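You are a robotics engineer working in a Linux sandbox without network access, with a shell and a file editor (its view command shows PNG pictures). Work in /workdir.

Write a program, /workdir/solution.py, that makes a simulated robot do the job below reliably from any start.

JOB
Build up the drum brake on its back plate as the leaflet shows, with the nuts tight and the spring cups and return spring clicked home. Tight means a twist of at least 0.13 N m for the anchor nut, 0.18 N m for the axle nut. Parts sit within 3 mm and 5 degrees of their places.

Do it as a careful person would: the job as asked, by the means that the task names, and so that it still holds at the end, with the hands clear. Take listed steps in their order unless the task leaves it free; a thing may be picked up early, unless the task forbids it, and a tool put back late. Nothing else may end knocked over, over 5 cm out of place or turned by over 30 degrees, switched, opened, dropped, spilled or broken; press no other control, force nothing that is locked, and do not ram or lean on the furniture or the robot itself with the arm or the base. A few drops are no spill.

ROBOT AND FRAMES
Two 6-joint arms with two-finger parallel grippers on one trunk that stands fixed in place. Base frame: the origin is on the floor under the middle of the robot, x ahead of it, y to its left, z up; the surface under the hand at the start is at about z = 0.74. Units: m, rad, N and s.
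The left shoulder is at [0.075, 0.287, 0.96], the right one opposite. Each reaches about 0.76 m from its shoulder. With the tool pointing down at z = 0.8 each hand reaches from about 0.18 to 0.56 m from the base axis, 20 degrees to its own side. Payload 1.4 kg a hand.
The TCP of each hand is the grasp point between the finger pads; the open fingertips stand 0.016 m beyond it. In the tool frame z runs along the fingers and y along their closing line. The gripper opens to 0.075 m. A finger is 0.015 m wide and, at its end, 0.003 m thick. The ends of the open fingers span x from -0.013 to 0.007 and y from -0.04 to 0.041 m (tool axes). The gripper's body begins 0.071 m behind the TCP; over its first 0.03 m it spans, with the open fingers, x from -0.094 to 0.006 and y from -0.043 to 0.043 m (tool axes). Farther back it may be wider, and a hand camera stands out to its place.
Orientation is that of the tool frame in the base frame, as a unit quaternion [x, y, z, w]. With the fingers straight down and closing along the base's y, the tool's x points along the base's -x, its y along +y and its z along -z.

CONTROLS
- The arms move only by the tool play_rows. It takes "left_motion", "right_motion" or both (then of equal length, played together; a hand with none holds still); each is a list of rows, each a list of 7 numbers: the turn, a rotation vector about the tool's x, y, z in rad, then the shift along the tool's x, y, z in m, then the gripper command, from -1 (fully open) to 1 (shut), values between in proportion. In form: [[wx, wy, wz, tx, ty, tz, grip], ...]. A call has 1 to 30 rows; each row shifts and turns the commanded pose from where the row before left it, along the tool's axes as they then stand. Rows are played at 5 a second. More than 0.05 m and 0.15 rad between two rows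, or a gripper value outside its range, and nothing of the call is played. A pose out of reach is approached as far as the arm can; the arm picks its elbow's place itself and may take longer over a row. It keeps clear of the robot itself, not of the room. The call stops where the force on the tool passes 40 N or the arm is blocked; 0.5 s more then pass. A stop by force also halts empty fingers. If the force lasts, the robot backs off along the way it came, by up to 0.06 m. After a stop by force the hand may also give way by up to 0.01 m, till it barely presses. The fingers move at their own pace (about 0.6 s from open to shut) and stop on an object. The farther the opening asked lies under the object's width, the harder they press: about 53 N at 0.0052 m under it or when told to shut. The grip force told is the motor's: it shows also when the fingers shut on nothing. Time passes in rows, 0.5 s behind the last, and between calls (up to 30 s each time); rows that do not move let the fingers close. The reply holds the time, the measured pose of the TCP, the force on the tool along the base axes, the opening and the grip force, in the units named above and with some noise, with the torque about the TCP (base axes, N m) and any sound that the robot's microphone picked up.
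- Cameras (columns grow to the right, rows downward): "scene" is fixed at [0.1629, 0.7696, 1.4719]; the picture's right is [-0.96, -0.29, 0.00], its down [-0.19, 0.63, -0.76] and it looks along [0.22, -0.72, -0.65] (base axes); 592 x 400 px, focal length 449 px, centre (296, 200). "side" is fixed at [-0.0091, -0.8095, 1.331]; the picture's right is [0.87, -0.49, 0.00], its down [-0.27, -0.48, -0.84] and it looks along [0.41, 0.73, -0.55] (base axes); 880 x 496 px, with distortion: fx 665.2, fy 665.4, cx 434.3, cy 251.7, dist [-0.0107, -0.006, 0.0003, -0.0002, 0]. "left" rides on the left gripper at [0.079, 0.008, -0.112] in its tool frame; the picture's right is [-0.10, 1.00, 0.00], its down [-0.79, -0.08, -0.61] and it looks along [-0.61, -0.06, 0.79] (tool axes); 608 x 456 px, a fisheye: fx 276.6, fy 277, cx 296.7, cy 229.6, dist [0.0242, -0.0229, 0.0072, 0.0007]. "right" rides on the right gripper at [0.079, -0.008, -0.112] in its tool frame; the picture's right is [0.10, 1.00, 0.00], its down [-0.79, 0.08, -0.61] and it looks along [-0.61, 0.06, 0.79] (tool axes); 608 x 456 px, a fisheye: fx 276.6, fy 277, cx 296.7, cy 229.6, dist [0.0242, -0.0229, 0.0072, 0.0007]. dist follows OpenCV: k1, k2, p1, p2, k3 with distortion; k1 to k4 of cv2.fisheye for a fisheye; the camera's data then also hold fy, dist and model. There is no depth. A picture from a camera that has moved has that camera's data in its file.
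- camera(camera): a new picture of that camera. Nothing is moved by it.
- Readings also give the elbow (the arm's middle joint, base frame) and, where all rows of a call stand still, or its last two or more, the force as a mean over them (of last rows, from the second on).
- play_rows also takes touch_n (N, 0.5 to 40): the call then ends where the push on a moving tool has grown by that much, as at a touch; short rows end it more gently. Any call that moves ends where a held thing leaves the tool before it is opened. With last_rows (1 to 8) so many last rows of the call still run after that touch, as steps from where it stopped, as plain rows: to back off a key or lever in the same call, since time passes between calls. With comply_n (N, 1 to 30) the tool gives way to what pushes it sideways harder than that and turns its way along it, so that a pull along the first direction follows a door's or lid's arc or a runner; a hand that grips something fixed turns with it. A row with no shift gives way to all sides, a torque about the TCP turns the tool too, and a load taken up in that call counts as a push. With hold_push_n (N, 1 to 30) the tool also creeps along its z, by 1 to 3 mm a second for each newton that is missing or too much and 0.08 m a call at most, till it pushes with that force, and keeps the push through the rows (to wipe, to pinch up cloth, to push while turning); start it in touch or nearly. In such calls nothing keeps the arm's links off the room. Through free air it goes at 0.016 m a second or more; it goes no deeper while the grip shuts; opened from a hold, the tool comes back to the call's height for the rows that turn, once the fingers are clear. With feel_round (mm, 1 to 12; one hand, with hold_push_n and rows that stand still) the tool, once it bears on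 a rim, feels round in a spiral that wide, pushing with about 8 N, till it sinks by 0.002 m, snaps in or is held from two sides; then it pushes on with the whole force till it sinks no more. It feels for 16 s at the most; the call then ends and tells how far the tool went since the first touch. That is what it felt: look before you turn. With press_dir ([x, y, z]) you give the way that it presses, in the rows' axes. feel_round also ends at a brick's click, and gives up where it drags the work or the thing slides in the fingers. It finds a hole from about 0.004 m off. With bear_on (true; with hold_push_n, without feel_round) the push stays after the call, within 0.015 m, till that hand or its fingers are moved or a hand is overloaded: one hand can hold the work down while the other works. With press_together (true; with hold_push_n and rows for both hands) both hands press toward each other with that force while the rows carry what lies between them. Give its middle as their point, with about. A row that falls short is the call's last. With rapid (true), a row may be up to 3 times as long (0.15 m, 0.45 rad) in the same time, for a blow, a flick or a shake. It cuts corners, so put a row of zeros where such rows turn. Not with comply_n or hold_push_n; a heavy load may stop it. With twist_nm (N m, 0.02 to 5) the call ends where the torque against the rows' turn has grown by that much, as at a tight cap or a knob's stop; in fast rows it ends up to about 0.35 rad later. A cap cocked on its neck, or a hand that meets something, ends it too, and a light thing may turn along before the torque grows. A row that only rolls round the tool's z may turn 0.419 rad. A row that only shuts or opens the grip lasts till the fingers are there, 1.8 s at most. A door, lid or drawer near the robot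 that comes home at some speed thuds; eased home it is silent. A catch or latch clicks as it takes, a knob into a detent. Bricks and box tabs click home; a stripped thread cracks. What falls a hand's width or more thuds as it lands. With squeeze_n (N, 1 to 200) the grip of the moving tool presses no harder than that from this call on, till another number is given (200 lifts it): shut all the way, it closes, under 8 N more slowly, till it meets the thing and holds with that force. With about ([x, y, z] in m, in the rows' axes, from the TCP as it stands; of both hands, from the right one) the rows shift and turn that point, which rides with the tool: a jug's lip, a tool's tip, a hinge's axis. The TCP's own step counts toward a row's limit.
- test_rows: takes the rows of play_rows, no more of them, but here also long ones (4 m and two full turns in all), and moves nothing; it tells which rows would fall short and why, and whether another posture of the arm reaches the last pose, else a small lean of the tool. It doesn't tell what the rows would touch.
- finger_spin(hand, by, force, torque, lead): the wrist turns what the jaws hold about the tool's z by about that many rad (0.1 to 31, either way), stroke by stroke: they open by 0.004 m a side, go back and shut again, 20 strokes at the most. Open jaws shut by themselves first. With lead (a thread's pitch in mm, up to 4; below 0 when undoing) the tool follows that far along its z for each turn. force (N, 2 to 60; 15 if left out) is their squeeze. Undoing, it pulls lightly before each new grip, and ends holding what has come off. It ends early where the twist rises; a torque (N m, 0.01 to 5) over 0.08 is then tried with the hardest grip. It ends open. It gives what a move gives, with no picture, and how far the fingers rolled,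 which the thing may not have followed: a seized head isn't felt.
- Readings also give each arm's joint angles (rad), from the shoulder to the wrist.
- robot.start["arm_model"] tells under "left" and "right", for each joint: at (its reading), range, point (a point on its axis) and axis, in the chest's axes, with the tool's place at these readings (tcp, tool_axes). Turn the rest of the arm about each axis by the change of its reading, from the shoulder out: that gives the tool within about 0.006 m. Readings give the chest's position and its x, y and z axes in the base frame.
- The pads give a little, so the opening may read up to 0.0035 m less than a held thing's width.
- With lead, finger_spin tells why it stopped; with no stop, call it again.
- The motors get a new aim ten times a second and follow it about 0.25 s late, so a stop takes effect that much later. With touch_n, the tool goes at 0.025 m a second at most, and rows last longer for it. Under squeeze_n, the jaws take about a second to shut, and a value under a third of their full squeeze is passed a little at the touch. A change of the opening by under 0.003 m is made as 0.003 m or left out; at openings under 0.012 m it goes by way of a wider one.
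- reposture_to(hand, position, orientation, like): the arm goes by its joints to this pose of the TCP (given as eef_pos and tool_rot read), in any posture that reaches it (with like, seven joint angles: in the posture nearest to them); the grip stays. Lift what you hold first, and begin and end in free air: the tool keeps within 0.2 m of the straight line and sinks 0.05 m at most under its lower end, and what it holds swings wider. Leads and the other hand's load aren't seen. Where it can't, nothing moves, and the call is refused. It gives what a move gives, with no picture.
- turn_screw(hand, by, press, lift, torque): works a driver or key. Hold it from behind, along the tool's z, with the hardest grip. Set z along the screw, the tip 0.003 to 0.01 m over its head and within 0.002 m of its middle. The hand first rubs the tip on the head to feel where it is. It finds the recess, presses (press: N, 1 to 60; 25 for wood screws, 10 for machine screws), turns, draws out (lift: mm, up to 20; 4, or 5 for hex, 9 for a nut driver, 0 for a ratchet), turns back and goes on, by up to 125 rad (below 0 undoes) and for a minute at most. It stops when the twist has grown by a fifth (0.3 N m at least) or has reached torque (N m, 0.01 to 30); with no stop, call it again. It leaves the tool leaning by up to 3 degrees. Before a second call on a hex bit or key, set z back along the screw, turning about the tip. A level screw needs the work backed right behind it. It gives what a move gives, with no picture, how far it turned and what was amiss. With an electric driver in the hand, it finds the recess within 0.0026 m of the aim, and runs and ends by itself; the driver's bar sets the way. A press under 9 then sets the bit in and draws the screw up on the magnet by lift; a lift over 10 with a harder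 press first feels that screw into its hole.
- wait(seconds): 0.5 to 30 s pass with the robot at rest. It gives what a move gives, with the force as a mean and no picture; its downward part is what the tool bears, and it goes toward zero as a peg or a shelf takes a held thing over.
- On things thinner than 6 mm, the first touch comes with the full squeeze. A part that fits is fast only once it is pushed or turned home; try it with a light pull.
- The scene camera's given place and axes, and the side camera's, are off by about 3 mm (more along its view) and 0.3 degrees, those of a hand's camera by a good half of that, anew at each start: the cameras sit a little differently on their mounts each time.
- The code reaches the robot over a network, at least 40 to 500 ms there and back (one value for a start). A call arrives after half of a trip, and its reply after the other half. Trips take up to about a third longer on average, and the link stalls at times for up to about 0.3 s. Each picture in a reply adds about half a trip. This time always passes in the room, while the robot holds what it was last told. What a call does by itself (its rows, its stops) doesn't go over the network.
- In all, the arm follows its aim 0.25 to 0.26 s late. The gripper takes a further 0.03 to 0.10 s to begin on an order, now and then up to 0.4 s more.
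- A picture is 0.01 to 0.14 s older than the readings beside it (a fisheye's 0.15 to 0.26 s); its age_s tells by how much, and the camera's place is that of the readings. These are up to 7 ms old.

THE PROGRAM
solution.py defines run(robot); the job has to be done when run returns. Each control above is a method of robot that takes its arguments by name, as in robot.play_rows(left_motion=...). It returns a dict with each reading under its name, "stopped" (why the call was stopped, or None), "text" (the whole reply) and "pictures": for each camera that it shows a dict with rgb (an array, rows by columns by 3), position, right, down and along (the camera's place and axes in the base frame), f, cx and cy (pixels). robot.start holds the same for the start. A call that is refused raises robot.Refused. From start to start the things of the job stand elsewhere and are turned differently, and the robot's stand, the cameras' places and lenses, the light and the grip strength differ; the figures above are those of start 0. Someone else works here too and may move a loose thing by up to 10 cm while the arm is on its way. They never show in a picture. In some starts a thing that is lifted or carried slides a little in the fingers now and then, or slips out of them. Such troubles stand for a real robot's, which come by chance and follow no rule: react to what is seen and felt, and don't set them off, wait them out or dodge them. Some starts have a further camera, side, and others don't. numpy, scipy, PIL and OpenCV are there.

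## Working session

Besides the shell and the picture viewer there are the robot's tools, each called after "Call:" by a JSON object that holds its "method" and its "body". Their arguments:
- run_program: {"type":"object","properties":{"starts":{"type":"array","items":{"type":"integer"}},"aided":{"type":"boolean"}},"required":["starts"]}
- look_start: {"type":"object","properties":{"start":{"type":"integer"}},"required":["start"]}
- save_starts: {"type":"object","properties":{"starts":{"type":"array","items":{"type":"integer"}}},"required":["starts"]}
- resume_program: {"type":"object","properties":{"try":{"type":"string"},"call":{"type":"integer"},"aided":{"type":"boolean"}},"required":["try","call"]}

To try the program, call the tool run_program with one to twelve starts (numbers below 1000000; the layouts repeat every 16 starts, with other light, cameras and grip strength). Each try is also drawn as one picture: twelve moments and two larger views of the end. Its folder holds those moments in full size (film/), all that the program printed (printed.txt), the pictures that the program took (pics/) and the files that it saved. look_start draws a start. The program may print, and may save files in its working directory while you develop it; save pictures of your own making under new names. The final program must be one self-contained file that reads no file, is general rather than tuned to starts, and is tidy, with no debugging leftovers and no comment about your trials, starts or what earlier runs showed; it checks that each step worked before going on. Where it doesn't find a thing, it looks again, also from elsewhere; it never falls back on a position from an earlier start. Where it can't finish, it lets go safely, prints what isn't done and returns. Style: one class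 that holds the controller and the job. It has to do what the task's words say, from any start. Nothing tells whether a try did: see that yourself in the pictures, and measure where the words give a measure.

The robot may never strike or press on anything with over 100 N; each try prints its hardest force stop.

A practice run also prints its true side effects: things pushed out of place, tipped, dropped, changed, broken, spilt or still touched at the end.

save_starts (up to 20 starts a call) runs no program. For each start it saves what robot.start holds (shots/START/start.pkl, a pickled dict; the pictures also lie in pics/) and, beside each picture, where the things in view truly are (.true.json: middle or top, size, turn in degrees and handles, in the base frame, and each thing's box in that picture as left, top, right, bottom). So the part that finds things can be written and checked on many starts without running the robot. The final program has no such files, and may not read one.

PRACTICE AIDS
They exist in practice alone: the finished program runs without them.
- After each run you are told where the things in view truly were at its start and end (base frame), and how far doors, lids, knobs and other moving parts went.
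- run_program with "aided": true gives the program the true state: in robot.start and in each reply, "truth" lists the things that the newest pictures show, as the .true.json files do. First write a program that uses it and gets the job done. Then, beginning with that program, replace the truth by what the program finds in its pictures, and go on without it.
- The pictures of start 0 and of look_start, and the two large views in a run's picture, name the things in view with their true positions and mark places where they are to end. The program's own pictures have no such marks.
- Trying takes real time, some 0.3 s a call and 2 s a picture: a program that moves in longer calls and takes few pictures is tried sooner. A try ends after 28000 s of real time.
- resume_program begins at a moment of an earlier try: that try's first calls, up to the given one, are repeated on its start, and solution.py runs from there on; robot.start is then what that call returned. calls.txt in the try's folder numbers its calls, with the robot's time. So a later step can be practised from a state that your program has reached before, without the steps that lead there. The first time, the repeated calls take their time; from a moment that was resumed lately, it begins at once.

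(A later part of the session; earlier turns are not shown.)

```bash
cd /workdir; cat src/20_vision.py src/25_stain.py
```

```text
    # ------------------------------------------------------------------ pictures

    @staticmethod
    def lens_project(lens, points):
        """Pixels of points that are given in a camera's frame."""
        x, y, z = np.moveaxis(points, -1, 0)
        k = lens.dist
        if lens.fisheye:
            r = np.hypot(x, y) + 1e-12
            angle = np.arctan2(r, z)
            s = np.minimum(angle * angle, 2.5)
            gain = angle * (1 + s * (k[0] + s * (k[1] + s * (k[2] + s * k[3])))) / r
            u, v = x * gain, y * gain
        else:
            a, b = x / np.maximum(z, 1e-3), y / np.maximum(z, 1e-3)
            s = np.minimum(a * a + b * b, 1.0)
            gain = 1 + s * (k[0] + s * (k[1] + s * k[4]))
            u = a * gain + 2 * k[2] * a * b + k[3] * (s + 2 * a * a)
            v = b * gain + k[2] * (s + 2 * b * b) + 2 * k[3] * a * b
        return np.stack([lens.fx * u + lens.cx, lens.fy * v + lens.cy], -1)

    def project(self, view, points):
        return self.lens_project(view.lens, self.carry(self.inverse(view.pose), points))

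    @staticmethod
    def sight_lines(view, pixels):
        """The directions in which a hand's camera sees pixels."""
        lens, k = view.lens, view.lens.dist
        flat = (pixels - [lens.cx, lens.cy]) / [lens.fx, lens.fy]
        angle = bent = np.linalg.norm(flat, axis=-1, keepdims=True) + 1e-9
        for _ in range(3):
            angle = bent / np.polyval([k[3], k[2], k[1], k[0], 1], angle ** 2)
        return np.concatenate([flat / bent * np.sin(angle), np.cos(angle)], -1) @ view.pose[:3, :3].T

    def make_view(self, picture):
        """A picture with its lens, its given pose and its fields of edge strength and direction."""
        lens = Record(fx=picture["f"], fy=picture.get("fy", picture["f"]), cx=picture["cx"], cy=picture["cy"],
                      dist=np.r_[picture.get("dist", []), np.zeros(5)], fisheye=picture.get("model") == "fisheye")
        left, _, right = np.linalg.svd(np.array([picture["right"], picture["down"], picture["along"]], float).T)
        rgb = np.ascontiguousarray(picture["rgb"][..., :3], np.uint8)
        free = np.zeros(rgb.shape[:2], np.uint8)
        free[3:-3, 3:-3] = 1
        if lens.fisheye:
            rows, columns = np.indices(free.shape)
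            free[np.hypot((columns - lens.cx) / lens.fx, (rows - lens.cy) / lens.fy) > 1.06] = 0
        return Record(rgb=rgb, lens=lens, pose=self.frame(picture["position"], left @ right), free=free, fields=None)

    @staticmethod
    def edge_fields(view):
        """Per pixel: colour structure tensor and slope of the light; edge direction (angle doubled) times clarity."""
        if view.fields is None:
            rgb = view.rgb.astype(np.float32)
            light, tone = (cv2.GaussianBlur(image, (0, 0), 0.6) for image in ((rgb / 255) ** 2.2, np.sqrt(rgb + 12) * 20))
            slope = np.sqrt((cv2.Scharr(light, -1, 1, 0) ** 2 + cv2.Scharr(light, -1, 0, 1) ** 2).sum(2))
            gx, gy = cv2.Scharr(tone, -1, 1, 0) / 32, cv2.Scharr(tone, -1, 0, 1) / 32
            xx, yy, xy = (gx * gx).mean(2), (gy * gy).mean(2), (gx * gy).mean(2)
            tensor = np.dstack([xx + yy, xx - yy, 2 * xy, slope])
            crest = (slope / (cv2.dilate(slope, np.ones((3, 3))) + 1e-6)) ** 2
            crest *= np.clip(5 * (1 - cv2.GaussianBlur(slope, (0, 0), 2.5) / (slope + 1e-6)), 0, 1)
            clarity = crest * view.free / (tensor[..., 0] + GRAIN_FLOOR ** 2)
            view.fields = Record(tensor=tensor, direction=tensor[..., 1:3] * clarity[..., None])
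        return view.fields

    @staticmethod
    def sample(image, pixels, mode=cv2.INTER_LINEAR):
        flat = pixels.reshape(-1, 2).astype(np.float32)
        padded = np.zeros((len(flat) // 512 + 1, 512, 2), np.float32)
        padded.reshape(-1, 2)[:len(flat)] = flat
        values = cv2.remap(image, padded, None, mode).reshape(-1, *image.shape[2:])
        return values[:len(flat)].reshape(pixels.shape[:-1] + image.shape[2:])

    def visible_edges(self, view, bodies, others=()):
        """The edge points of the bodies that the view should show, with their pixels and normals."""
        eye = view.pose[:3, 3]
        contours = [self.contour(body, eye) for body in bodies]
        points, directions, twins = (np.concatenate(column) for column in zip(*contours))
        pixels = self.project(view, points)
        keep = np.flatnonzero(self.sample(view.free, pixels, cv2.INTER_NEAREST))
        keep = keep[~self.hidden([*bodies, *others], points[keep], eye)]
        along = self.project(view, points[keep] + directions[keep] * 0.1 * MM) - pixels[keep]
        length = np.linalg.norm(along, axis=1) + 1e-9
        normals = np.c_[along[:, 1], -along[:, 0]] / length[:, None]
        apart = np.abs(((self.project(view, points[keep] + twins[keep]) - pixels[keep]) * normals).sum(1))
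        distinct = np.where(twins[keep].any(1), np.clip((apart - 2) / 4, 0, 0.7), 1)
        return Record(points=points[keep], pixels=pixels[keep], normals=normals, weights=np.minimum(length * 6, 1) * distinct)

    def edge_support(self, view, edges, shifts=((0, 0),), blur=0.0):
        """How well the picture bears out each edge point (-1 to 1), for each shift in pixels."""
        field = self.edge_fields(view).direction
        if blur:
            field = cv2.GaussianBlur(field, (0, 0), blur)
        values = self.sample(field, edges.pixels + np.asarray(shifts, float)[:, None])
        nx, ny = edges.normals.T
        return values[..., 0] * (nx * nx - ny * ny) + values[..., 1] * 2 * nx * ny

    def edge_offsets(self, view, edges, reach):
        """For each edge point the way along its normal to the likeliest edge in the picture, and its worth."""
        steps = np.arange(-np.ceil(2 * reach + 1), np.ceil(2 * reach + 1) + 0.1, 0.5)
        pixels = edges.pixels[:, None] + edges.normals[:, None] * steps[:, None]
        tensor = self.sample(self.edge_fields(view).tensor, pixels, cv2.INTER_CUBIC)
        nx, ny = edges.normals.T[..., None]
        aligned = tensor[..., 1] * (nx * nx - ny * ny) + tensor[..., 2] * 2 * nx * ny
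        before, here, after = tensor[:, :-2, 3], tensor[:, 1:-1, 3], tensor[:, 2:, 3]
        worth = (np.maximum(aligned, 0) / (np.abs(tensor[..., 0]) + EDGE_FLOOR ** 2))[:, 1:-1] ** 2
        worth *= (here >= before) & (here > after) & (self.sample(view.free, pixels[:, 1:-1], cv2.INTER_NEAREST) > 0)
        best = np.argmax(worth * np.abs(tensor[:, 1:-1, 0]) ** 0.15 * np.exp(-0.5 * (steps[1:-1] / reach) ** 2), axis=1)
        pick = np.arange(len(best)), best
        bend = np.minimum(before[pick] - 2 * here[pick] + after[pick], -1e-9)
        fine = np.clip(0.25 * (before[pick] - after[pick]) / bend, -0.25, 0.25)
        return steps[1:-1][best] + fine, worth[pick] * edges.weights

    def edge_slopes(self, view, edges, pivot):
        """How each edge point moves along its normal as the bodies shift and turn in the pivot's axes."""
        gradient = np.stack([((self.project(view, edges.points + axis * 1e-5) - edges.pixels) * edges.normals).sum(1)
                             for axis in pivot[:3, :3].T], 1) / 1e-5
        return np.c_[gradient, np.cross(self.carry(self.inverse(pivot), edges.points), gradient)]

    def fit(self, bodies, views, pivot, spread, reaches=(3, 2, 1.2, 0.8), others=(), start=np.zeros(6)):
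        """The rigid move of the bodies, about the pivot and within its spread, that best fits the views.

        Its score is the mean support of the edges, averaged with that in the direction where it is poorest."""
        prior = np.diag(1 / np.maximum(spread, 1e-6) ** 2)
        state, back = np.array(start, float), self.inverse(pivot)
        for reach in (*reaches, None):
            moved_pivot = pivot @ self.frame(state[:3], state[3:])
            move = moved_pivot @ back
            moved = [Record(shape=body.shape, pose=move @ body.pose) for body in bodies]
            edges = [self.visible_edges(view, moved, others) for view in views]
            axes = self.frame(moved_pivot[:3, 3], pivot[:3, :3])
            slopes = np.vstack([self.edge_slopes(*pair, axes) for pair in zip(views, edges)])
            if reach is None:
                break
            offsets, worth = np.hstack([self.edge_offsets(*pair, reach) for pair in zip(views, edges)])
            step = np.zeros(6)
            for scale in (reach, reach * 0.6, reach * 0.45):
                weights = worth / (1 + ((offsets - slopes @ step) / scale) ** 2) ** 2 / EDGE_NOISE ** 2
                information = slopes.T @ (slopes * weights[:, None])
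                step = np.linalg.solve(information + prior, slopes.T @ (weights * offsets) - prior @ state)
            state = state + step
        support = np.concatenate([self.edge_support(*pair)[0] for pair in zip(views, edges)])
        weights = np.concatenate([edge.weights for edge in edges])
        bearings = np.arctan2(slopes[:, 1], slopes[:, 0]) - np.arange(0, np.pi, np.pi / 6)[:, None]
        facing = weights * np.cos(bearings) ** 4
        score = (support @ weights / (weights.sum() + 8) + (facing @ support / (facing.sum(1) + 3)).min()) / 2
        return Record(move=move, state=state, information=information, amount=weights.sum(), score=score)

    def best_shifts(self, view, edges, span, count=1):
        """The shifts in pixels, within a span, at which the edges match the picture best."""
        step = max(1.0, span / 14)
        line = np.arange(-span, span + 0.1, step)
        shifts = np.stack(np.meshgrid(line, line), -1)
        scores = (self.edge_support(view, edges, shifts.reshape(-1, 2), 0.7 * step) @ edges.weights).reshape(len(line), -1)
        peaks = np.argwhere(scores >= cv2.dilate(scores, np.ones((3, 3))))
        peaks = sorted(map(tuple, peaks), key=lambda peak: -scores[peak])[:count]
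        return [(scores[peak], shifts[peak]) for peak in peaks]


    # ------------------------------------------------------------------ colour stains

    def close_up(self, view, spot, colour, reach, others):
        """A straightened piece of a view round a spot: how far each cell is stained with a colour, and which cells are free.

        No cell is free that other things cover; for grey, none that has anything but wood behind it."""
        eye, cell = view.pose[:3, 3], max(0.6 * MM, reach / 110)
        half, ahead = int(reach / cell), (spot - eye) / np.linalg.norm(spot - eye)
        right = np.cross(view.pose[:3, 1], ahead) / np.linalg.norm(np.cross(view.pose[:3, 1], ahead))
        pose, focus = self.frame(eye, np.c_[right, np.cross(ahead, right), ahead]), np.linalg.norm(spot - eye) / cell
        rays = np.stack(np.meshgrid(*[np.arange(-half, half + 1.0)] * 2, focus), -1)[:, :, 0] @ pose[:3, :3].T
        pixels, few = self.project(view, eye + rays), rays[::4, ::4]
        ends = eye + few * ((self.table_height() - eye[2]) / np.minimum(few[..., 2:], -0.05 * focus) if colour == "grey" else 0.9 * cell)
        covered = self.hidden([body for body in others if "board" not in body.kind], ends.reshape(-1, 3), eye).reshape(ends.shape[:2])
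        off_table = (self.carry(self.inverse(self.surroundings.pose), ends)[..., :2] < np.multiply(TABLE_EDGES, MM)).any(-1)
        covered = (covered | off_table & (colour == "grey")).astype(np.uint8)
        free = self.sample(view.free, pixels, cv2.INTER_NEAREST) & 1 - cv2.resize(cv2.dilate(covered, np.ones((2, 2))), rays.shape[:2])
        more, less, floor, full, halo = STAINS[colour]
        logs = np.log(cv2.GaussianBlur(self.sample(view.rgb, pixels).astype(np.float32), (0, 0), 0.8) + 5)
        tint = logs[..., more] - logs[..., less]
        wood = np.percentile(tint[free > 0], 30 if colour == "grey" else 70) if free.any() else 0
        return Record(pose=pose, focus=focus, half=half, cell=cell, colour=colour, halo=halo * MM / cell, free=free.astype(np.float32),
                      stain=np.clip((tint - wood - floor) / full, 0, 1).astype(np.float32) * free)

    def paint(self, close_up, body):
        """How a body would stain a close-up; a grey face stains it the less, the more it mirrors the wood."""
        image, local = np.zeros(np.multiply(close_up.free.shape, 2), np.uint8), self.inverse(close_up.pose) @ body.pose
        eye, sky = self.inverse(local)[:3, 3], body.pose[2, :3]

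        def fill(faces, shades):
            points = self.carry(local, faces)
            cells = points[..., :2] / np.maximum(points[..., 2:], 0.02) * close_up.focus + close_up.half
            for corners, shade in zip(np.round(cells * 32 + 8).astype(np.int32), np.broadcast_to(shades, len(faces))):
                cv2.fillConvexPoly(image, corners, 255 * (float(shade) if close_up.colour == "grey" else 1), shift=4)

        def sheen(normals):
            sight = eye / np.linalg.norm(eye)
            return np.interp(2 * (normals @ sight) * (normals @ sky) - sight @ sky, *SHEEN)

        for prism in sorted(body.shape.prisms, key=lambda prism: -abs(2 * eye[2] - prism.low - prism.high)):
            levels = sorted((prism.low, prism.high), key=lambda level: abs(level - eye[2]))
            near, far = ([np.c_[loop, np.full(len(loop), level)] for loop in prism.loops] for level in levels)
            sides = np.stack([near[0], np.roll(near[0], -1, 0), np.roll(far[0], -1, 0), far[0]], 1)
            normals = (sides[:, 1] - sides[:, 0])[:, [1, 0, 2]] * [1, -1, 0]
            normals /= np.linalg.norm(normals, axis=1, keepdims=True)
            facing = ((eye - near[0]) * normals).sum(1) > 0
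            fill(sides[facing], sheen(normals[facing]))
            if not prism.low < eye[2] < prism.high:
                fill(near[:1], sheen(UP * np.sign(eye[2] - prism.low)))
                for hole in near[1:]:
                    fill([hole], 0.8 if prism.high - prism.low > 6 * MM else 0.2)
        if not body.shape.prisms:
            balls, along = body.shape.balls[:, :3], body.shape.directions * 0.75 * MM
            aside = np.cross(along, eye - balls)
            aside *= body.shape.balls[:, 3:] / np.linalg.norm(aside, axis=1, keepdims=True)
            fill(balls[:, None] + np.stack([aside + along, aside - along, -aside - along, along - aside], 1), 1)
            fill(np.array([np.insert(self.arc(COIL_RADIUS), 1, COIL_END * side, axis=1) for side in SIDES]) * MM, 1)
        return cv2.resize(image, close_up.free.shape, interpolation=cv2.INTER_AREA).astype(np.float32) / 255

    @staticmethod
    def halo(close_up, painted):
        """The cells in and near a painted body."""
        return (cv2.distanceTransform((painted < 0.1).astype(np.uint8), cv2.DIST_L2, 3) < close_up.halo).astype(np.float32)

    def agreement(self, close_up, body):
        """How well a body fills the stain round it (0 to 1), and what share of it is free to be seen."""
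        painted = self.paint(close_up, body)
        shown, stain = painted * close_up.free, close_up.stain * self.halo(close_up, painted)
        return 2 * (shown * stain).sum() / ((shown ** 2 + stain ** 2).sum() + 1), shown.sum() / (painted.sum() + 1)

    def close_up_of(self, view, body, margin, others):
        reach = np.linalg.norm(body.shape.high - body.shape.low) / 2 + margin + 6 * MM
        return self.close_up(view, self.middle(body), KINDS[body.kind].colour, reach, others)

    def stain_score(self, close_up, body):
        """What a part's score gains or loses by the stain of its colour."""
        match, shown = self.agreement(close_up, body)
        body.match, body.shown = match, shown  #dev
        return 0.0 if "shoe" in body.kind else max(match - 0.75, -0.25) * np.clip(2.5 * shown - 0.75, 0, 1)

    def slide(self, close_up, body, span):
        """Moves a body over its level, within a span, to where it fills a stain best; gives how well."""
        painted, cells = self.paint(close_up, body), int(span / close_up.cell)
        halo = self.halo(close_up, painted)
        x, y, width, height = cv2.boundingRect(halo.astype(np.uint8))
        if not width:
            return 0.0
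        stain, free = (np.pad(image, cells)[y:y + height + 2 * cells, x:x + width + 2 * cells] for image in (close_up.stain, close_up.free))
        shared, seen, shown = (cv2.matchTemplate(image, kernel[y:y + height, x:x + width], cv2.TM_CCORR)
                               for image, kernel in ((stain, painted), (stain ** 2, halo), (0.8 * free + 0.2, painted ** 2)))
        _, match, _, where = cv2.minMaxLoc(2 * shared / (seen + shown + 1))
        middle = self.middle(body)
        moved = middle + close_up.pose[:3, :2] @ np.subtract(where, cells) * close_up.cell
        body.pose = self.frame(self.along_sight(close_up, moved, middle[2]) - middle) @ body.pose
        return match

    def align(self, close_up, body, spread, pivot=None, blurs=(4, 2.5, 1.5, 1.5)):
        """Moves a body about a pivot, within its spreads of shift and turn, until it fills a stain; gives how well."""
        pivot = self.frame(self.middle(body)) if pivot is None else pivot
        local, state, loose = self.inverse(pivot) @ body.pose, np.zeros(6), np.flatnonzero(spread)
        points = self.carry(local, body.shape.balls[:, :3])
        steps = 1.5 * close_up.cell / np.r_[1, 1, 1, [np.linalg.norm(np.cross(axis, points), axis=1).max() for axis in np.eye(3)]]
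        prior = np.diag(np.asarray(spread, float)[loose] ** -2)
        for blur in blurs:
            trials = state + np.vstack([np.zeros(6), np.diag(steps)[loose]])
            paints = [self.paint(close_up, Record(shape=body.shape, pose=pivot @ self.frame(at[:3], at[3:]) @ local)) for at in trials]
            near = self.halo(close_up, paints[0]) * close_up.free
            misses = np.array([cv2.GaussianBlur((painted - close_up.stain) * near, (0, 0), blur)[near > 0] for painted in paints]) / blur
            slopes = (misses[1:] - misses[0]) / steps[loose, None]
            state[loose] -= np.linalg.solve(slopes @ slopes.T + prior, slopes @ misses[0] + prior @ state[loose])
        body.pose = pivot @ self.frame(state[:3], state[3:]) @ local
        return self.agreement(close_up, body)[0]

    def home_in(self, body, view, span, rise, tilt, others):
        """A loose part fitted to a view within a span, led by its stain or, where that fails, by its edges alone."""
        close_up, fits = self.close_up_of(view, body, span, others), []
        yaw = 0.15 if KINDS[body.kind].order or abs(body.pose[2, 2]) < 0.99 else 0
        for by_stain in (True, False)["shoe" in body.kind:]:
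            fit = self.body(body.kind, body.pose.copy())
            if by_stain and self.slide(close_up, fit, span) < 0.4:
                continue
            if by_stain and body.kind == "return spring":
                fit.score = self.align(close_up, fit, (rise, rise, rise, 0.1, tilt, 0.1), fit.pose, (4, 3, 2, 1.5, 1.2)) - 0.45
                return fit
            if by_stain:
                self.align(close_up, fit, (3 * MM, 3 * MM, 0, tilt, tilt, yaw), blurs=(3, 2, 1.5))
            else:
                self.snap(fit, view, span)
            self.refine(fit, [view], 2 * MM, rise, tilt, yaw, (1.5, 1.2, 0.8) if by_stain else (3, 2, 1.2, 0.8), others)
            fit.edge = fit.score  #dev
            fit.score += self.stain_score(close_up, fit)
            fits.append(fit)
            if fit.score > 0.25:
                break
        return max(fits, key=lambda fit: fit.score)
```

```bash
cd /workdir; cat src/60_find.py
```

```text
    # ------------------------------------------------------------------ finding the parts

    def body(self, kind, pose):
        return Record(kind=kind, shape=self.shapes[kind], pose=pose, score=0.0, seen=False, odds={})

    def middle(self, body):
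        return self.carry(body.pose, body.shape.centre)

    def lowest(self, body):
        return (self.carry(body.pose, body.shape.balls[:, :3])[:, 2] - body.shape.balls[:, 3]).min()

    def laid(self, kind, turn, spot, floor):
        """A part with that turn and its middle over a spot, standing on a level floor."""
        body = self.body(kind, self.frame(turn=turn))
        body.pose[:3, 3] = np.r_[spot[:2] - self.middle(body)[:2], floor - self.lowest(body)]
        return body

    def rest_turns(self, kind, step, tilts=None):
        """The turns in which a part may lie, a step of yaw (degrees) apart."""
        traits, turns = KINDS[kind], []
        for tilt in [tilt for tilt in tilts or traits.rests if tilt <= 90 or not traits.reversible]:
            span = (180 if traits.reversible and tilt == 90 else 360) if tilt % 180 else 360 / (traits.order or 360)
            turns += [self.spin(2, yaw * DEG) @ self.spin(1, tilt * DEG) for yaw in np.arange(0, span - 0.1, step)]
        return turns

    def clearest(self, views, body, count):
        """The views that show most of a body, and largest."""
        points, others = self.carry(body.pose, body.shape.balls[::len(body.shape.balls) // 16, :3]), self.obstacles(body)
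        ranked = []
        for view in views:
            sight = view.pose[:3, 3] - self.middle(body)
            if np.linalg.norm(sight) < 0.55:
                seen = self.sample(view.free, self.project(view, points), cv2.INTER_NEAREST) > 0
                seen[seen] = ~self.hidden(others, points[seen] + UP * 2 * MM, view.pose[:3, 3]) if seen.any() else []
                if seen.mean() > 0.4:
                    ranked.append((seen.mean() ** 2 * sight[2] / np.linalg.norm(sight) ** 3, view))
        return [view for _, view in sorted(ranked, key=lambda entry: -entry[0])[:count]]

    def refine(self, body, views, shift, rise, tilt, yaw, reaches, others=()):
        """Fits a body's pose to views, within the given spreads."""
        found = self.fit([body], views, self.frame(self.middle(body)), np.array([shift, shift, rise, tilt, tilt, yaw]), reaches, others)
        body.pose, body.score, body.amount = found.move @ body.pose, found.score, found.amount
        return body

    def edge_maps(self, views):
        """The edges of the views laid on level planes, 10 mm apart, as maps of edge direction."""
        x0, x1, y0, y1 = WORK_AREA
        size = round((x1 - x0) / MAP_CELL), round((y1 - y0) / MAP_CELL)
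        maps, cover = np.zeros((7, *size, 2), np.float32), np.full(size, 0.2, np.float32)
        coarse = np.stack(np.meshgrid(np.linspace(x0, x1, 70), np.linspace(y0, y1, 130), [self.table_height()], indexing="ij"), -1)[:, :, 0]
        for view in views:
            eye, field = view.pose[:3, 3], self.edge_fields(view).direction
            view.fields = None
            rows, columns = np.nonzero(np.hypot(field[..., 0], field[..., 1]) > 0.3)
            strength = field[rows, columns, 0] + 1j * field[rows, columns, 1]
            pixels, normal = np.c_[columns, rows].astype(float), np.angle(strength) / 2
            rays, next_rays = (self.sight_lines(view, at) for at in (pixels, pixels + np.c_[np.sin(normal), -np.cos(normal)]))
            steep = rays[:, 2] < -0.5
            slopes, next_slopes = (ray[steep, :2] / -ray[steep, 2:] for ray in (rays, next_rays))
            step = (next_slopes - slopes) @ [1, 1j]
            votes = np.abs(strength[steep]) * step ** 2 / np.abs(step) * rays[steep, 2] ** 4
            for level, layer in enumerate(maps):
                drop = eye[2] - self.table_height() - level * 10 * MM
                cells = np.round((eye[:2] + slopes * drop - [x0, y0]) / MAP_CELL).astype(int)
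                inside = np.all((cells >= 0) & (cells < size), axis=1)
                np.add.at(layer, tuple(cells[inside].T), np.c_[votes.real, votes.imag][inside] * drop / MAP_CELL)
            cosine = (eye - coarse)[..., 2] / np.linalg.norm(eye - coarse, axis=-1)
            seen = self.sample(view.free, self.project(view, coarse), cv2.INTER_NEAREST) * (cosine > 0.5) * cosine ** 4
            cover += cv2.resize(seen, size[::-1])
        return [np.clip(cv2.GaussianBlur(layer, (0, 0), 1.3) / cover[..., None], -0.5, 0.5) for layer in maps]

    def sweep(self, maps, bodies, count, allowed=None):
        """Slides each of the bodies over the edge maps; gives those that match best, moved to their places."""
        x0, _, y0, _ = WORK_AREA
        best, which = np.full(maps[0].shape[:2], -1.0, np.float32), np.zeros(maps[0].shape[:2], int)
        for number, body in enumerate(bodies):
            middle = self.middle(body)
            points, directions, _ = self.contour(body, middle + UP * 50)
            shown = ~self.hidden([body], points, middle + UP * 50) & (np.abs(directions[:, 2]) < 0.5)
            votes = (directions[:, :2] @ [1, 1j]) ** 2 / shown.sum()
            cells = np.round((points - middle)[:, :2] / MAP_CELL).astype(int)
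            levels = np.clip(np.round((points[:, 2] - self.table_height()) / (10 * MM)), 0, 6).astype(int)
            half, total = np.abs(cells).max(0), 0
            for level in np.flatnonzero(np.bincount(levels[shown]) > 0.15 * shown.sum()):
                kernel, chosen = np.zeros((*(2 * half + 1), 2), np.float32), shown & (levels == level)
                np.add.at(kernel, tuple((cells[chosen] + half).T), np.c_[votes.real, votes.imag][chosen])
                total = total + cv2.matchTemplate(np.pad(maps[level], [half[[0, 0]], half[[1, 1]], (0, 0)]), kernel, cv2.TM_CCORR)
            which[total > best] = number
            best = np.maximum(best, total)
        peaks = np.argwhere(best >= cv2.dilate(best, np.ones((9, 9))))
        peaks = [peak for peak in peaks[np.argsort(-best[tuple(peaks.T)])] if allowed is None or allowed(peak * MAP_CELL + [x0, y0])]
        found = []
        for peak in peaks[:count]:
            body = bodies[which[tuple(peak)]]
            found.append(self.body(body.kind, self.frame((*(peak * MAP_CELL + [x0, y0] - self.middle(body)[:2]), 0)) @ body.pose))
        return found

    def find_boards(self, views, maps):
        """Places the two boards, and has the arms' models agree with them."""
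        self.boards = []
        for side, kind in zip(SIDES, ("left board", "right board")):
            trials = [self.laid(kind, (0, 0, yaw * DEG), np.zeros(2), self.table_height()) for yaw in np.arange(-12, 12.1, 1.5)]
            trials = self.sweep(maps, trials, 3, lambda spot: 0.2 < side * (spot[1] - self.plate.pose[1, 3]) < 0.4)
            for trial in trials:
                self.refine(trial, self.clearest(views, trial, 5), 5 * MM, 0.01 * MM, 0, 0.02, (4, 3, 2, 1.2))
            self.boards.append(max(trials, key=lambda trial: trial.score - 3 * abs((trial.pose - self.plate.pose)[0, 3])))
            self.note("board", self.boards[-1].score, self.twist(self.inverse(self.plate.pose) @ self.boards[-1].pose) * 1000)  #dev
            self.forget_fields(views)
        for _ in range(2):
            sightings = [self.sight_plate(view, 4, boards=self.boards) for view in views]
            self.sightings = [sighting for sighting in sightings if sighting]
            self.forget_fields(views)
            self.calibrate_arms(self.sightings, False)
            for view in views:
                self.repose(view)
            for board in self.boards:
                self.refine(board, self.clearest(views, board, 7), 5 * MM, 0.01 * MM, 0, 0.02, (2, 1.2))
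                self.forget_fields(views)
                self.note("board", board.score, self.twist(self.inverse(self.plate.pose) @ board.pose) * 1000)  #dev
        self.anchor(views)

    def anchor(self, views):
        """Corrects the views' poses by the plate and the boards in them."""
        for view in views:
            sighting = self.sight_plate(view, boards=self.boards)
            view.pose, view.fields = self.plate.pose @ sighting.camera if sighting else view.pose, None

    @staticmethod
    def forget_fields(views):
        for view in views:
            view.fields = None

    def find_large(self, kind, views, maps):
        """Fits of a large part at the likeliest places for it, best first."""
        fits = []
        for floor in {"link": (1.2,), "camshaft": (0, 1)}.get(kind, (0.7,)):
            trials = [self.laid(kind, turn, np.zeros(2), self.table_height() + floor * BOARD_HEIGHT) for turn in self.rest_turns(kind, 5)]
            for body in self.sweep(maps, trials, 5, self.open_ground):
                chosen = self.clearest(views, body, 4)
                if chosen:
                    for reaches in ((7, 5, 3), (3, 2, 1.2, 0.8)):
                        self.refine(body, chosen, 8 * MM, 10 * MM, 0.08, 0.08, reaches, self.obstacles())
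                    fits.append(body)
                    self.note("large", kind, self.middle(body), body.score)  #dev
                self.forget_fields(views)
        return sorted(fits, key=lambda body: -body.score)

    def open_ground(self, spot):
        """Whether a spot lies clear of the plate's stand and the leaflet."""
        point = np.r_[spot[:2], self.table_height() + 0.01]
        return np.linalg.norm(point - self.plate.pose[:3, 3]) > 0.11 and self.distance([self.surroundings], point[None])[0] > 5 * MM

    def red_streaks(self, views):
        """The long red streaks in the views, the clearest first: view, place and bearing."""
        streaks = []
        for view in views:
            red, green, blue = np.moveaxis(cv2.GaussianBlur(view.rgb, (0, 0), 0.8) + 4.0, -1, 0)
            mask = ((red > 1.7 * np.maximum(green, blue)) & (red > 40) & (view.free > 0)).astype(np.uint8)
            mask = cv2.morphologyEx(cv2.morphologyEx(mask, cv2.MORPH_CLOSE, np.ones((3, 3))), cv2.MORPH_OPEN, np.ones((6, 6)))
            _, labels, stats, _ = cv2.connectedComponentsWithStats(mask)
            for label in 1 + np.flatnonzero(stats[1:, cv2.CC_STAT_AREA] > 150):
                rays, eye = self.sight_lines(view, np.argwhere(labels == label)[:, ::-1]), view.pose[:3, 3]
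                height = self.table_height() + 0.015
                for _ in range(2):
                    points = eye + rays * (height - eye[2]) / np.minimum(rays[:, 2:], -0.1)
                    height = self.floor_under(points.mean(0)[None], [self.plate, *self.boards, *self.mounted])[0] + 8 * MM
                axes = np.linalg.eigh(np.cov(points[:, :2].T))[1].T[::-1]
                low, high = np.percentile(points[:, :2] @ axes.T, (1, 99), axis=0)
                if 0.04 < (high - low)[0] < 0.17 and (high - low)[1] < 0.035 and rays[:, 2].mean() < -0.5:
                    spot = np.r_[(low + high) / 2 @ axes, points[0, 2]]
                    whole = np.exp(-((high - low)[0] / 0.015 - 5.5) ** 2) + 0.3
                    streaks.append((-rays[:, 2].mean() * whole / np.linalg.norm(spot - eye), view, spot, np.arctan2(*axes[0, ::-1])))
        return [streak[1:] for streak in sorted(streaks, key=lambda streak: -streak[0])]

    def find_return_spring(self, views):
        """The return spring fitted to the clearest red streak, in the roll that two views bear out best; as a list."""
        for view, spot, bearing in self.red_streaks(views)[:2]:
            body = self.body("return spring", self.frame(spot, self.spin(2, bearing + np.pi / 2)))
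            close_up = self.close_up_of(view, body, 0.02, self.obstacles())
            self.slide(close_up, body, 0.03)
            if self.align(close_up, body, (0.01, 0.01, 0.02, 0.05, 0.05, 0.1), blurs=(6, 4, 3, 2)) > 0.7:
                chosen = [view] + self.clearest([other for other in views if other is not view], body, 1)
                fits = [self.fit_apart(self.body(body.kind, body.pose @ self.frame(turn=Y * roll)), chosen, 0, 0.01, 0.012)
                        for roll in np.arange(0, 360, 24) * DEG]
                self.note("spring", np.array([fit.score for fit in fits]) * 100 - 50)  #dev
                return [self.rested(self.fit_apart(max(fits, key=lambda fit: fit.score), chosen, 0.1, 0.01, 0.012))]
        return []

    def rested(self, body):
        """Pitches and lowers the return spring a little, so that it lies on the table, a board or the blocks on it."""
        points, middle, options = self.carry(body.pose, body.shape.balls[:, :3]), self.middle(body), []
        along = body.pose[:3, 1] * [1, 1, 0] / np.linalg.norm(body.pose[:2, 1])
        pitches = np.arange(-12, 12.1, 0.5) * DEG
        for stands in (0, 0.02):
            gaps = points[:, 2] - body.shape.balls[:, 3] - self.floor_under(points, self.boards, stands)
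            drops = (gaps + np.outer(pitches, (points - middle) @ along)).min(1)
            options.append((abs(drops.max()) + 0.03 * abs(pitches[drops.argmax()]), drops.max(), pitches[drops.argmax()]))
        change, drop, pitch = min(options)
        if change < 0.01:
            body.pose = self.frame(middle - UP * drop, np.cross(along, UP) * pitch) @ self.frame(-middle) @ body.pose
        return body

    def snap(self, body, view, span, ways=(X, Y, 0.4 * Z)):
        """Shifts a body within a span, along the ways by their length, to where it matches a view best; gives how well."""
        edges, middle = self.visible_edges(view, [body]), self.middle(body)
        if edges.weights.sum() < 8:
            return 0.0
        match, shift = self.best_shifts(view, edges, span * view.lens.fx / np.linalg.norm(middle - view.pose[:3, 3]))[0]
        slopes = (self.project(view, middle + np.multiply(ways, MM)) - self.project(view, middle)).T / MM
        body.pose[:3, 3] += np.linalg.pinv(slopes, 0.2) @ shift @ np.array(ways)
        return match / (edges.weights.sum() + 10)

    def colour_near(self, view, spot):
        rings = np.vstack([self.arc(radius) for radius in (2.5, 5, 7.5)]) * MM
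        red, green, blue = self.sample(view.rgb, self.project(view, spot + np.c_[rings, np.zeros(len(rings))])).T + 4.0
        shares = {"red": np.mean(red > 1.65 * np.maximum(green, blue)), "blue": np.mean(blue > 1.45 * red),
                  "brass": np.mean((blue < 0.42 * red) & (green > 0.6 * red)), "grey": 0.2}
        return max(shares, key=shares.get)

    def blobs(self, views, known):
        """Places where something small, and not yet known, stands out from its ground; the plainest first."""
        x0, x1, y0, y1 = WORK_AREA
        grid = np.stack(np.meshgrid(np.arange(x0, x1, MAP_CELL), np.arange(y0, y1, MAP_CELL), [0.0], indexing="ij"), -1)[:, :, 0]
        grid[..., 2] = self.floor_under(grid, [self.plate, *self.boards, *self.mounted]) + 7 * MM
        total, cover = np.zeros(grid.shape[:2]), np.zeros(grid.shape[:2])
        for view in views:
            eye = view.pose[:3, 3]
            cosine = (eye - grid)[..., 2] / np.linalg.norm(eye - grid, axis=-1)
            seen = cosine > 0.62
            pixels = self.project(view, grid[seen])
            size = int(0.024 * view.lens.fx / (eye[2] - self.table_height())) * 2 + 1
            red, green, blue = np.moveaxis(np.log(cv2.GaussianBlur(view.rgb, (0, 0), 0.8) + 10.0), -1, 0)
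            tint, light = (np.clip(image, 0, 255).astype(np.uint8) for image in ((blue - red) * 80 + 160, green * 70 - 150))
            odd = np.maximum(np.abs(tint - cv2.medianBlur(tint, size).astype(np.float32)) - 5,
                             0.6 * (light - cv2.medianBlur(light, size).astype(np.float32)) - 10)
            weight = np.zeros(seen.shape)
            weight[seen] = self.sample(view.free & (1 - self.silhouettes(view, known)), pixels, cv2.INTER_NEAREST)
            weight *= cosine ** 5 / (eye[2] - self.table_height()) ** 2
            total[seen] += weight[seen] * self.sample(np.clip(odd / 20, 0, 1), pixels)
            cover += weight
        odd = cv2.GaussianBlur(total / (cover + 0.5), (0, 0), 2.2)
        odd -= cv2.GaussianBlur(odd, (0, 0), 5) * 0.7
        self.odd = odd  #dev
        peaks = (odd >= cv2.dilate(odd, np.ones((7, 7)))) & (odd > BLOB_FLOOR)
        peaks[peaks] = self.distance([self.surroundings], grid[peaks]) > 5 * MM
        order = np.argsort(-odd[peaks])
        return list(zip(odd[peaks][order], grid[peaks][order]))

    def floor_under(self, points, bodies, stands=0.0):
        """The height of the table, or of the bodies' broad level faces and their stands up to a height, under each point."""
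        floor = np.full(points.shape[:-1], self.table_height())
        for body in bodies:
            for prism in body.shape.prisms:
                if prism.radius > 0.06 and prism.high - prism.low < 0.013 or prism.high < stands:
                    over = self.outline_distance(prism, self.carry(self.inverse(body.pose), points * [1, 1, 0] + UP * body.pose[2, 3])) < 0
                    floor[over] = np.maximum(floor[over], body.pose[2, 3] + prism.high)
        return floor

    def silhouettes(self, view, bodies):
        """A mask of the bodies in a view, with a thin margin, but without the broad faces that things may lie on."""
        mask = np.zeros_like(view.free)
        for body in bodies:
            loose = any(body is other for other in self.loose)
            patches = [] if body.shape.prisms else [ball[:3] + ball[3] * np.vstack([np.eye(3), -np.eye(3)]) for ball in body.shape.balls]
            for prism in body.shape.prisms:
                if loose or prism.radius < 0.06:
                    low, high = (np.c_[prism.loops[0], np.full(len(prism.loops[0]), level)] for level in (prism.low, prism.high))
                    patches += [high, *np.stack([low, high, np.roll(high, 1, 0), np.roll(low, 1, 0)], 1)]
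            if patches:
                pixels = self.project(view, self.carry(body.pose, np.vstack(patches))).round().astype(np.int32)
                for patch in np.split(pixels, np.cumsum([len(patch) for patch in patches])[:-1]):
                    cv2.fillPoly(mask, [patch if body.shape.prisms else cv2.convexHull(patch)], 1)
        return cv2.dilate(mask, np.ones((5, 5)))

    def guesses(self, view, spot, kinds, by_stain, tilts=None):
        """For the likeliest kinds and ways of lying, the best match near a spot in one view, by stain or by edges."""
        close_ups = {colour: self.close_up(view, spot, colour, 0.05, self.obstacles()) for colour in {KINDS[kind].colour for kind in kinds}}
        trials, best = [], {}
        for kind in kinds:
            span = max(0.01, 0.4 * (self.shapes[kind].high - self.shapes[kind].low).max())
            for turn in self.rest_turns(kind, 30 if tilts else 20, tilts):
                body = self.grounded(self.laid(kind, turn, spot, 0))
                body.pose[:3, 3] += self.along_sight(view, spot, self.middle(body)[2]) - self.middle(body)
                match = self.slide(close_ups[KINDS[kind].colour], body, span) - 0.55 if by_stain else self.snap(body, view, span)
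                trials.append((match, (kind, round(turn[2, 2], 1)), body))
        for match, manner, body in sorted(trials, key=lambda trial: -trial[0]):
            if match > 0:
                best.setdefault(manner, body)
        for body in best.values():
            body.pose[:3, 3] += self.along_sight(view, self.middle(body), self.middle(self.grounded(body))[2]) - self.middle(body)
        return list(best.values())[:6]

    @staticmethod
    def along_sight(view, point, height):
        sight = point - view.pose[:3, 3]
        return point + sight * (height - point[2]) / sight[2]

    def find_small(self, views, spot, kinds):
        """Rival fits of small parts near a spot, best first."""
        chosen = self.clearest(views, self.laid("cup", np.eye(3), spot, spot[2] - 7 * MM), 2)
        if not chosen:
            return []
        colour = self.colour_near(chosen[0], spot)
        on_wood = spot[2] < self.plate.pose[2, 3]
        rivals = self.guesses(chosen[0], spot, [kind for kind in kinds if KINDS[kind].colour == colour], on_wood or colour != "grey")
        return sorted((self.fit_apart(body, chosen, 0, 2 * MM, 8 * MM) for body in rivals), key=lambda body: -body.score)
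```

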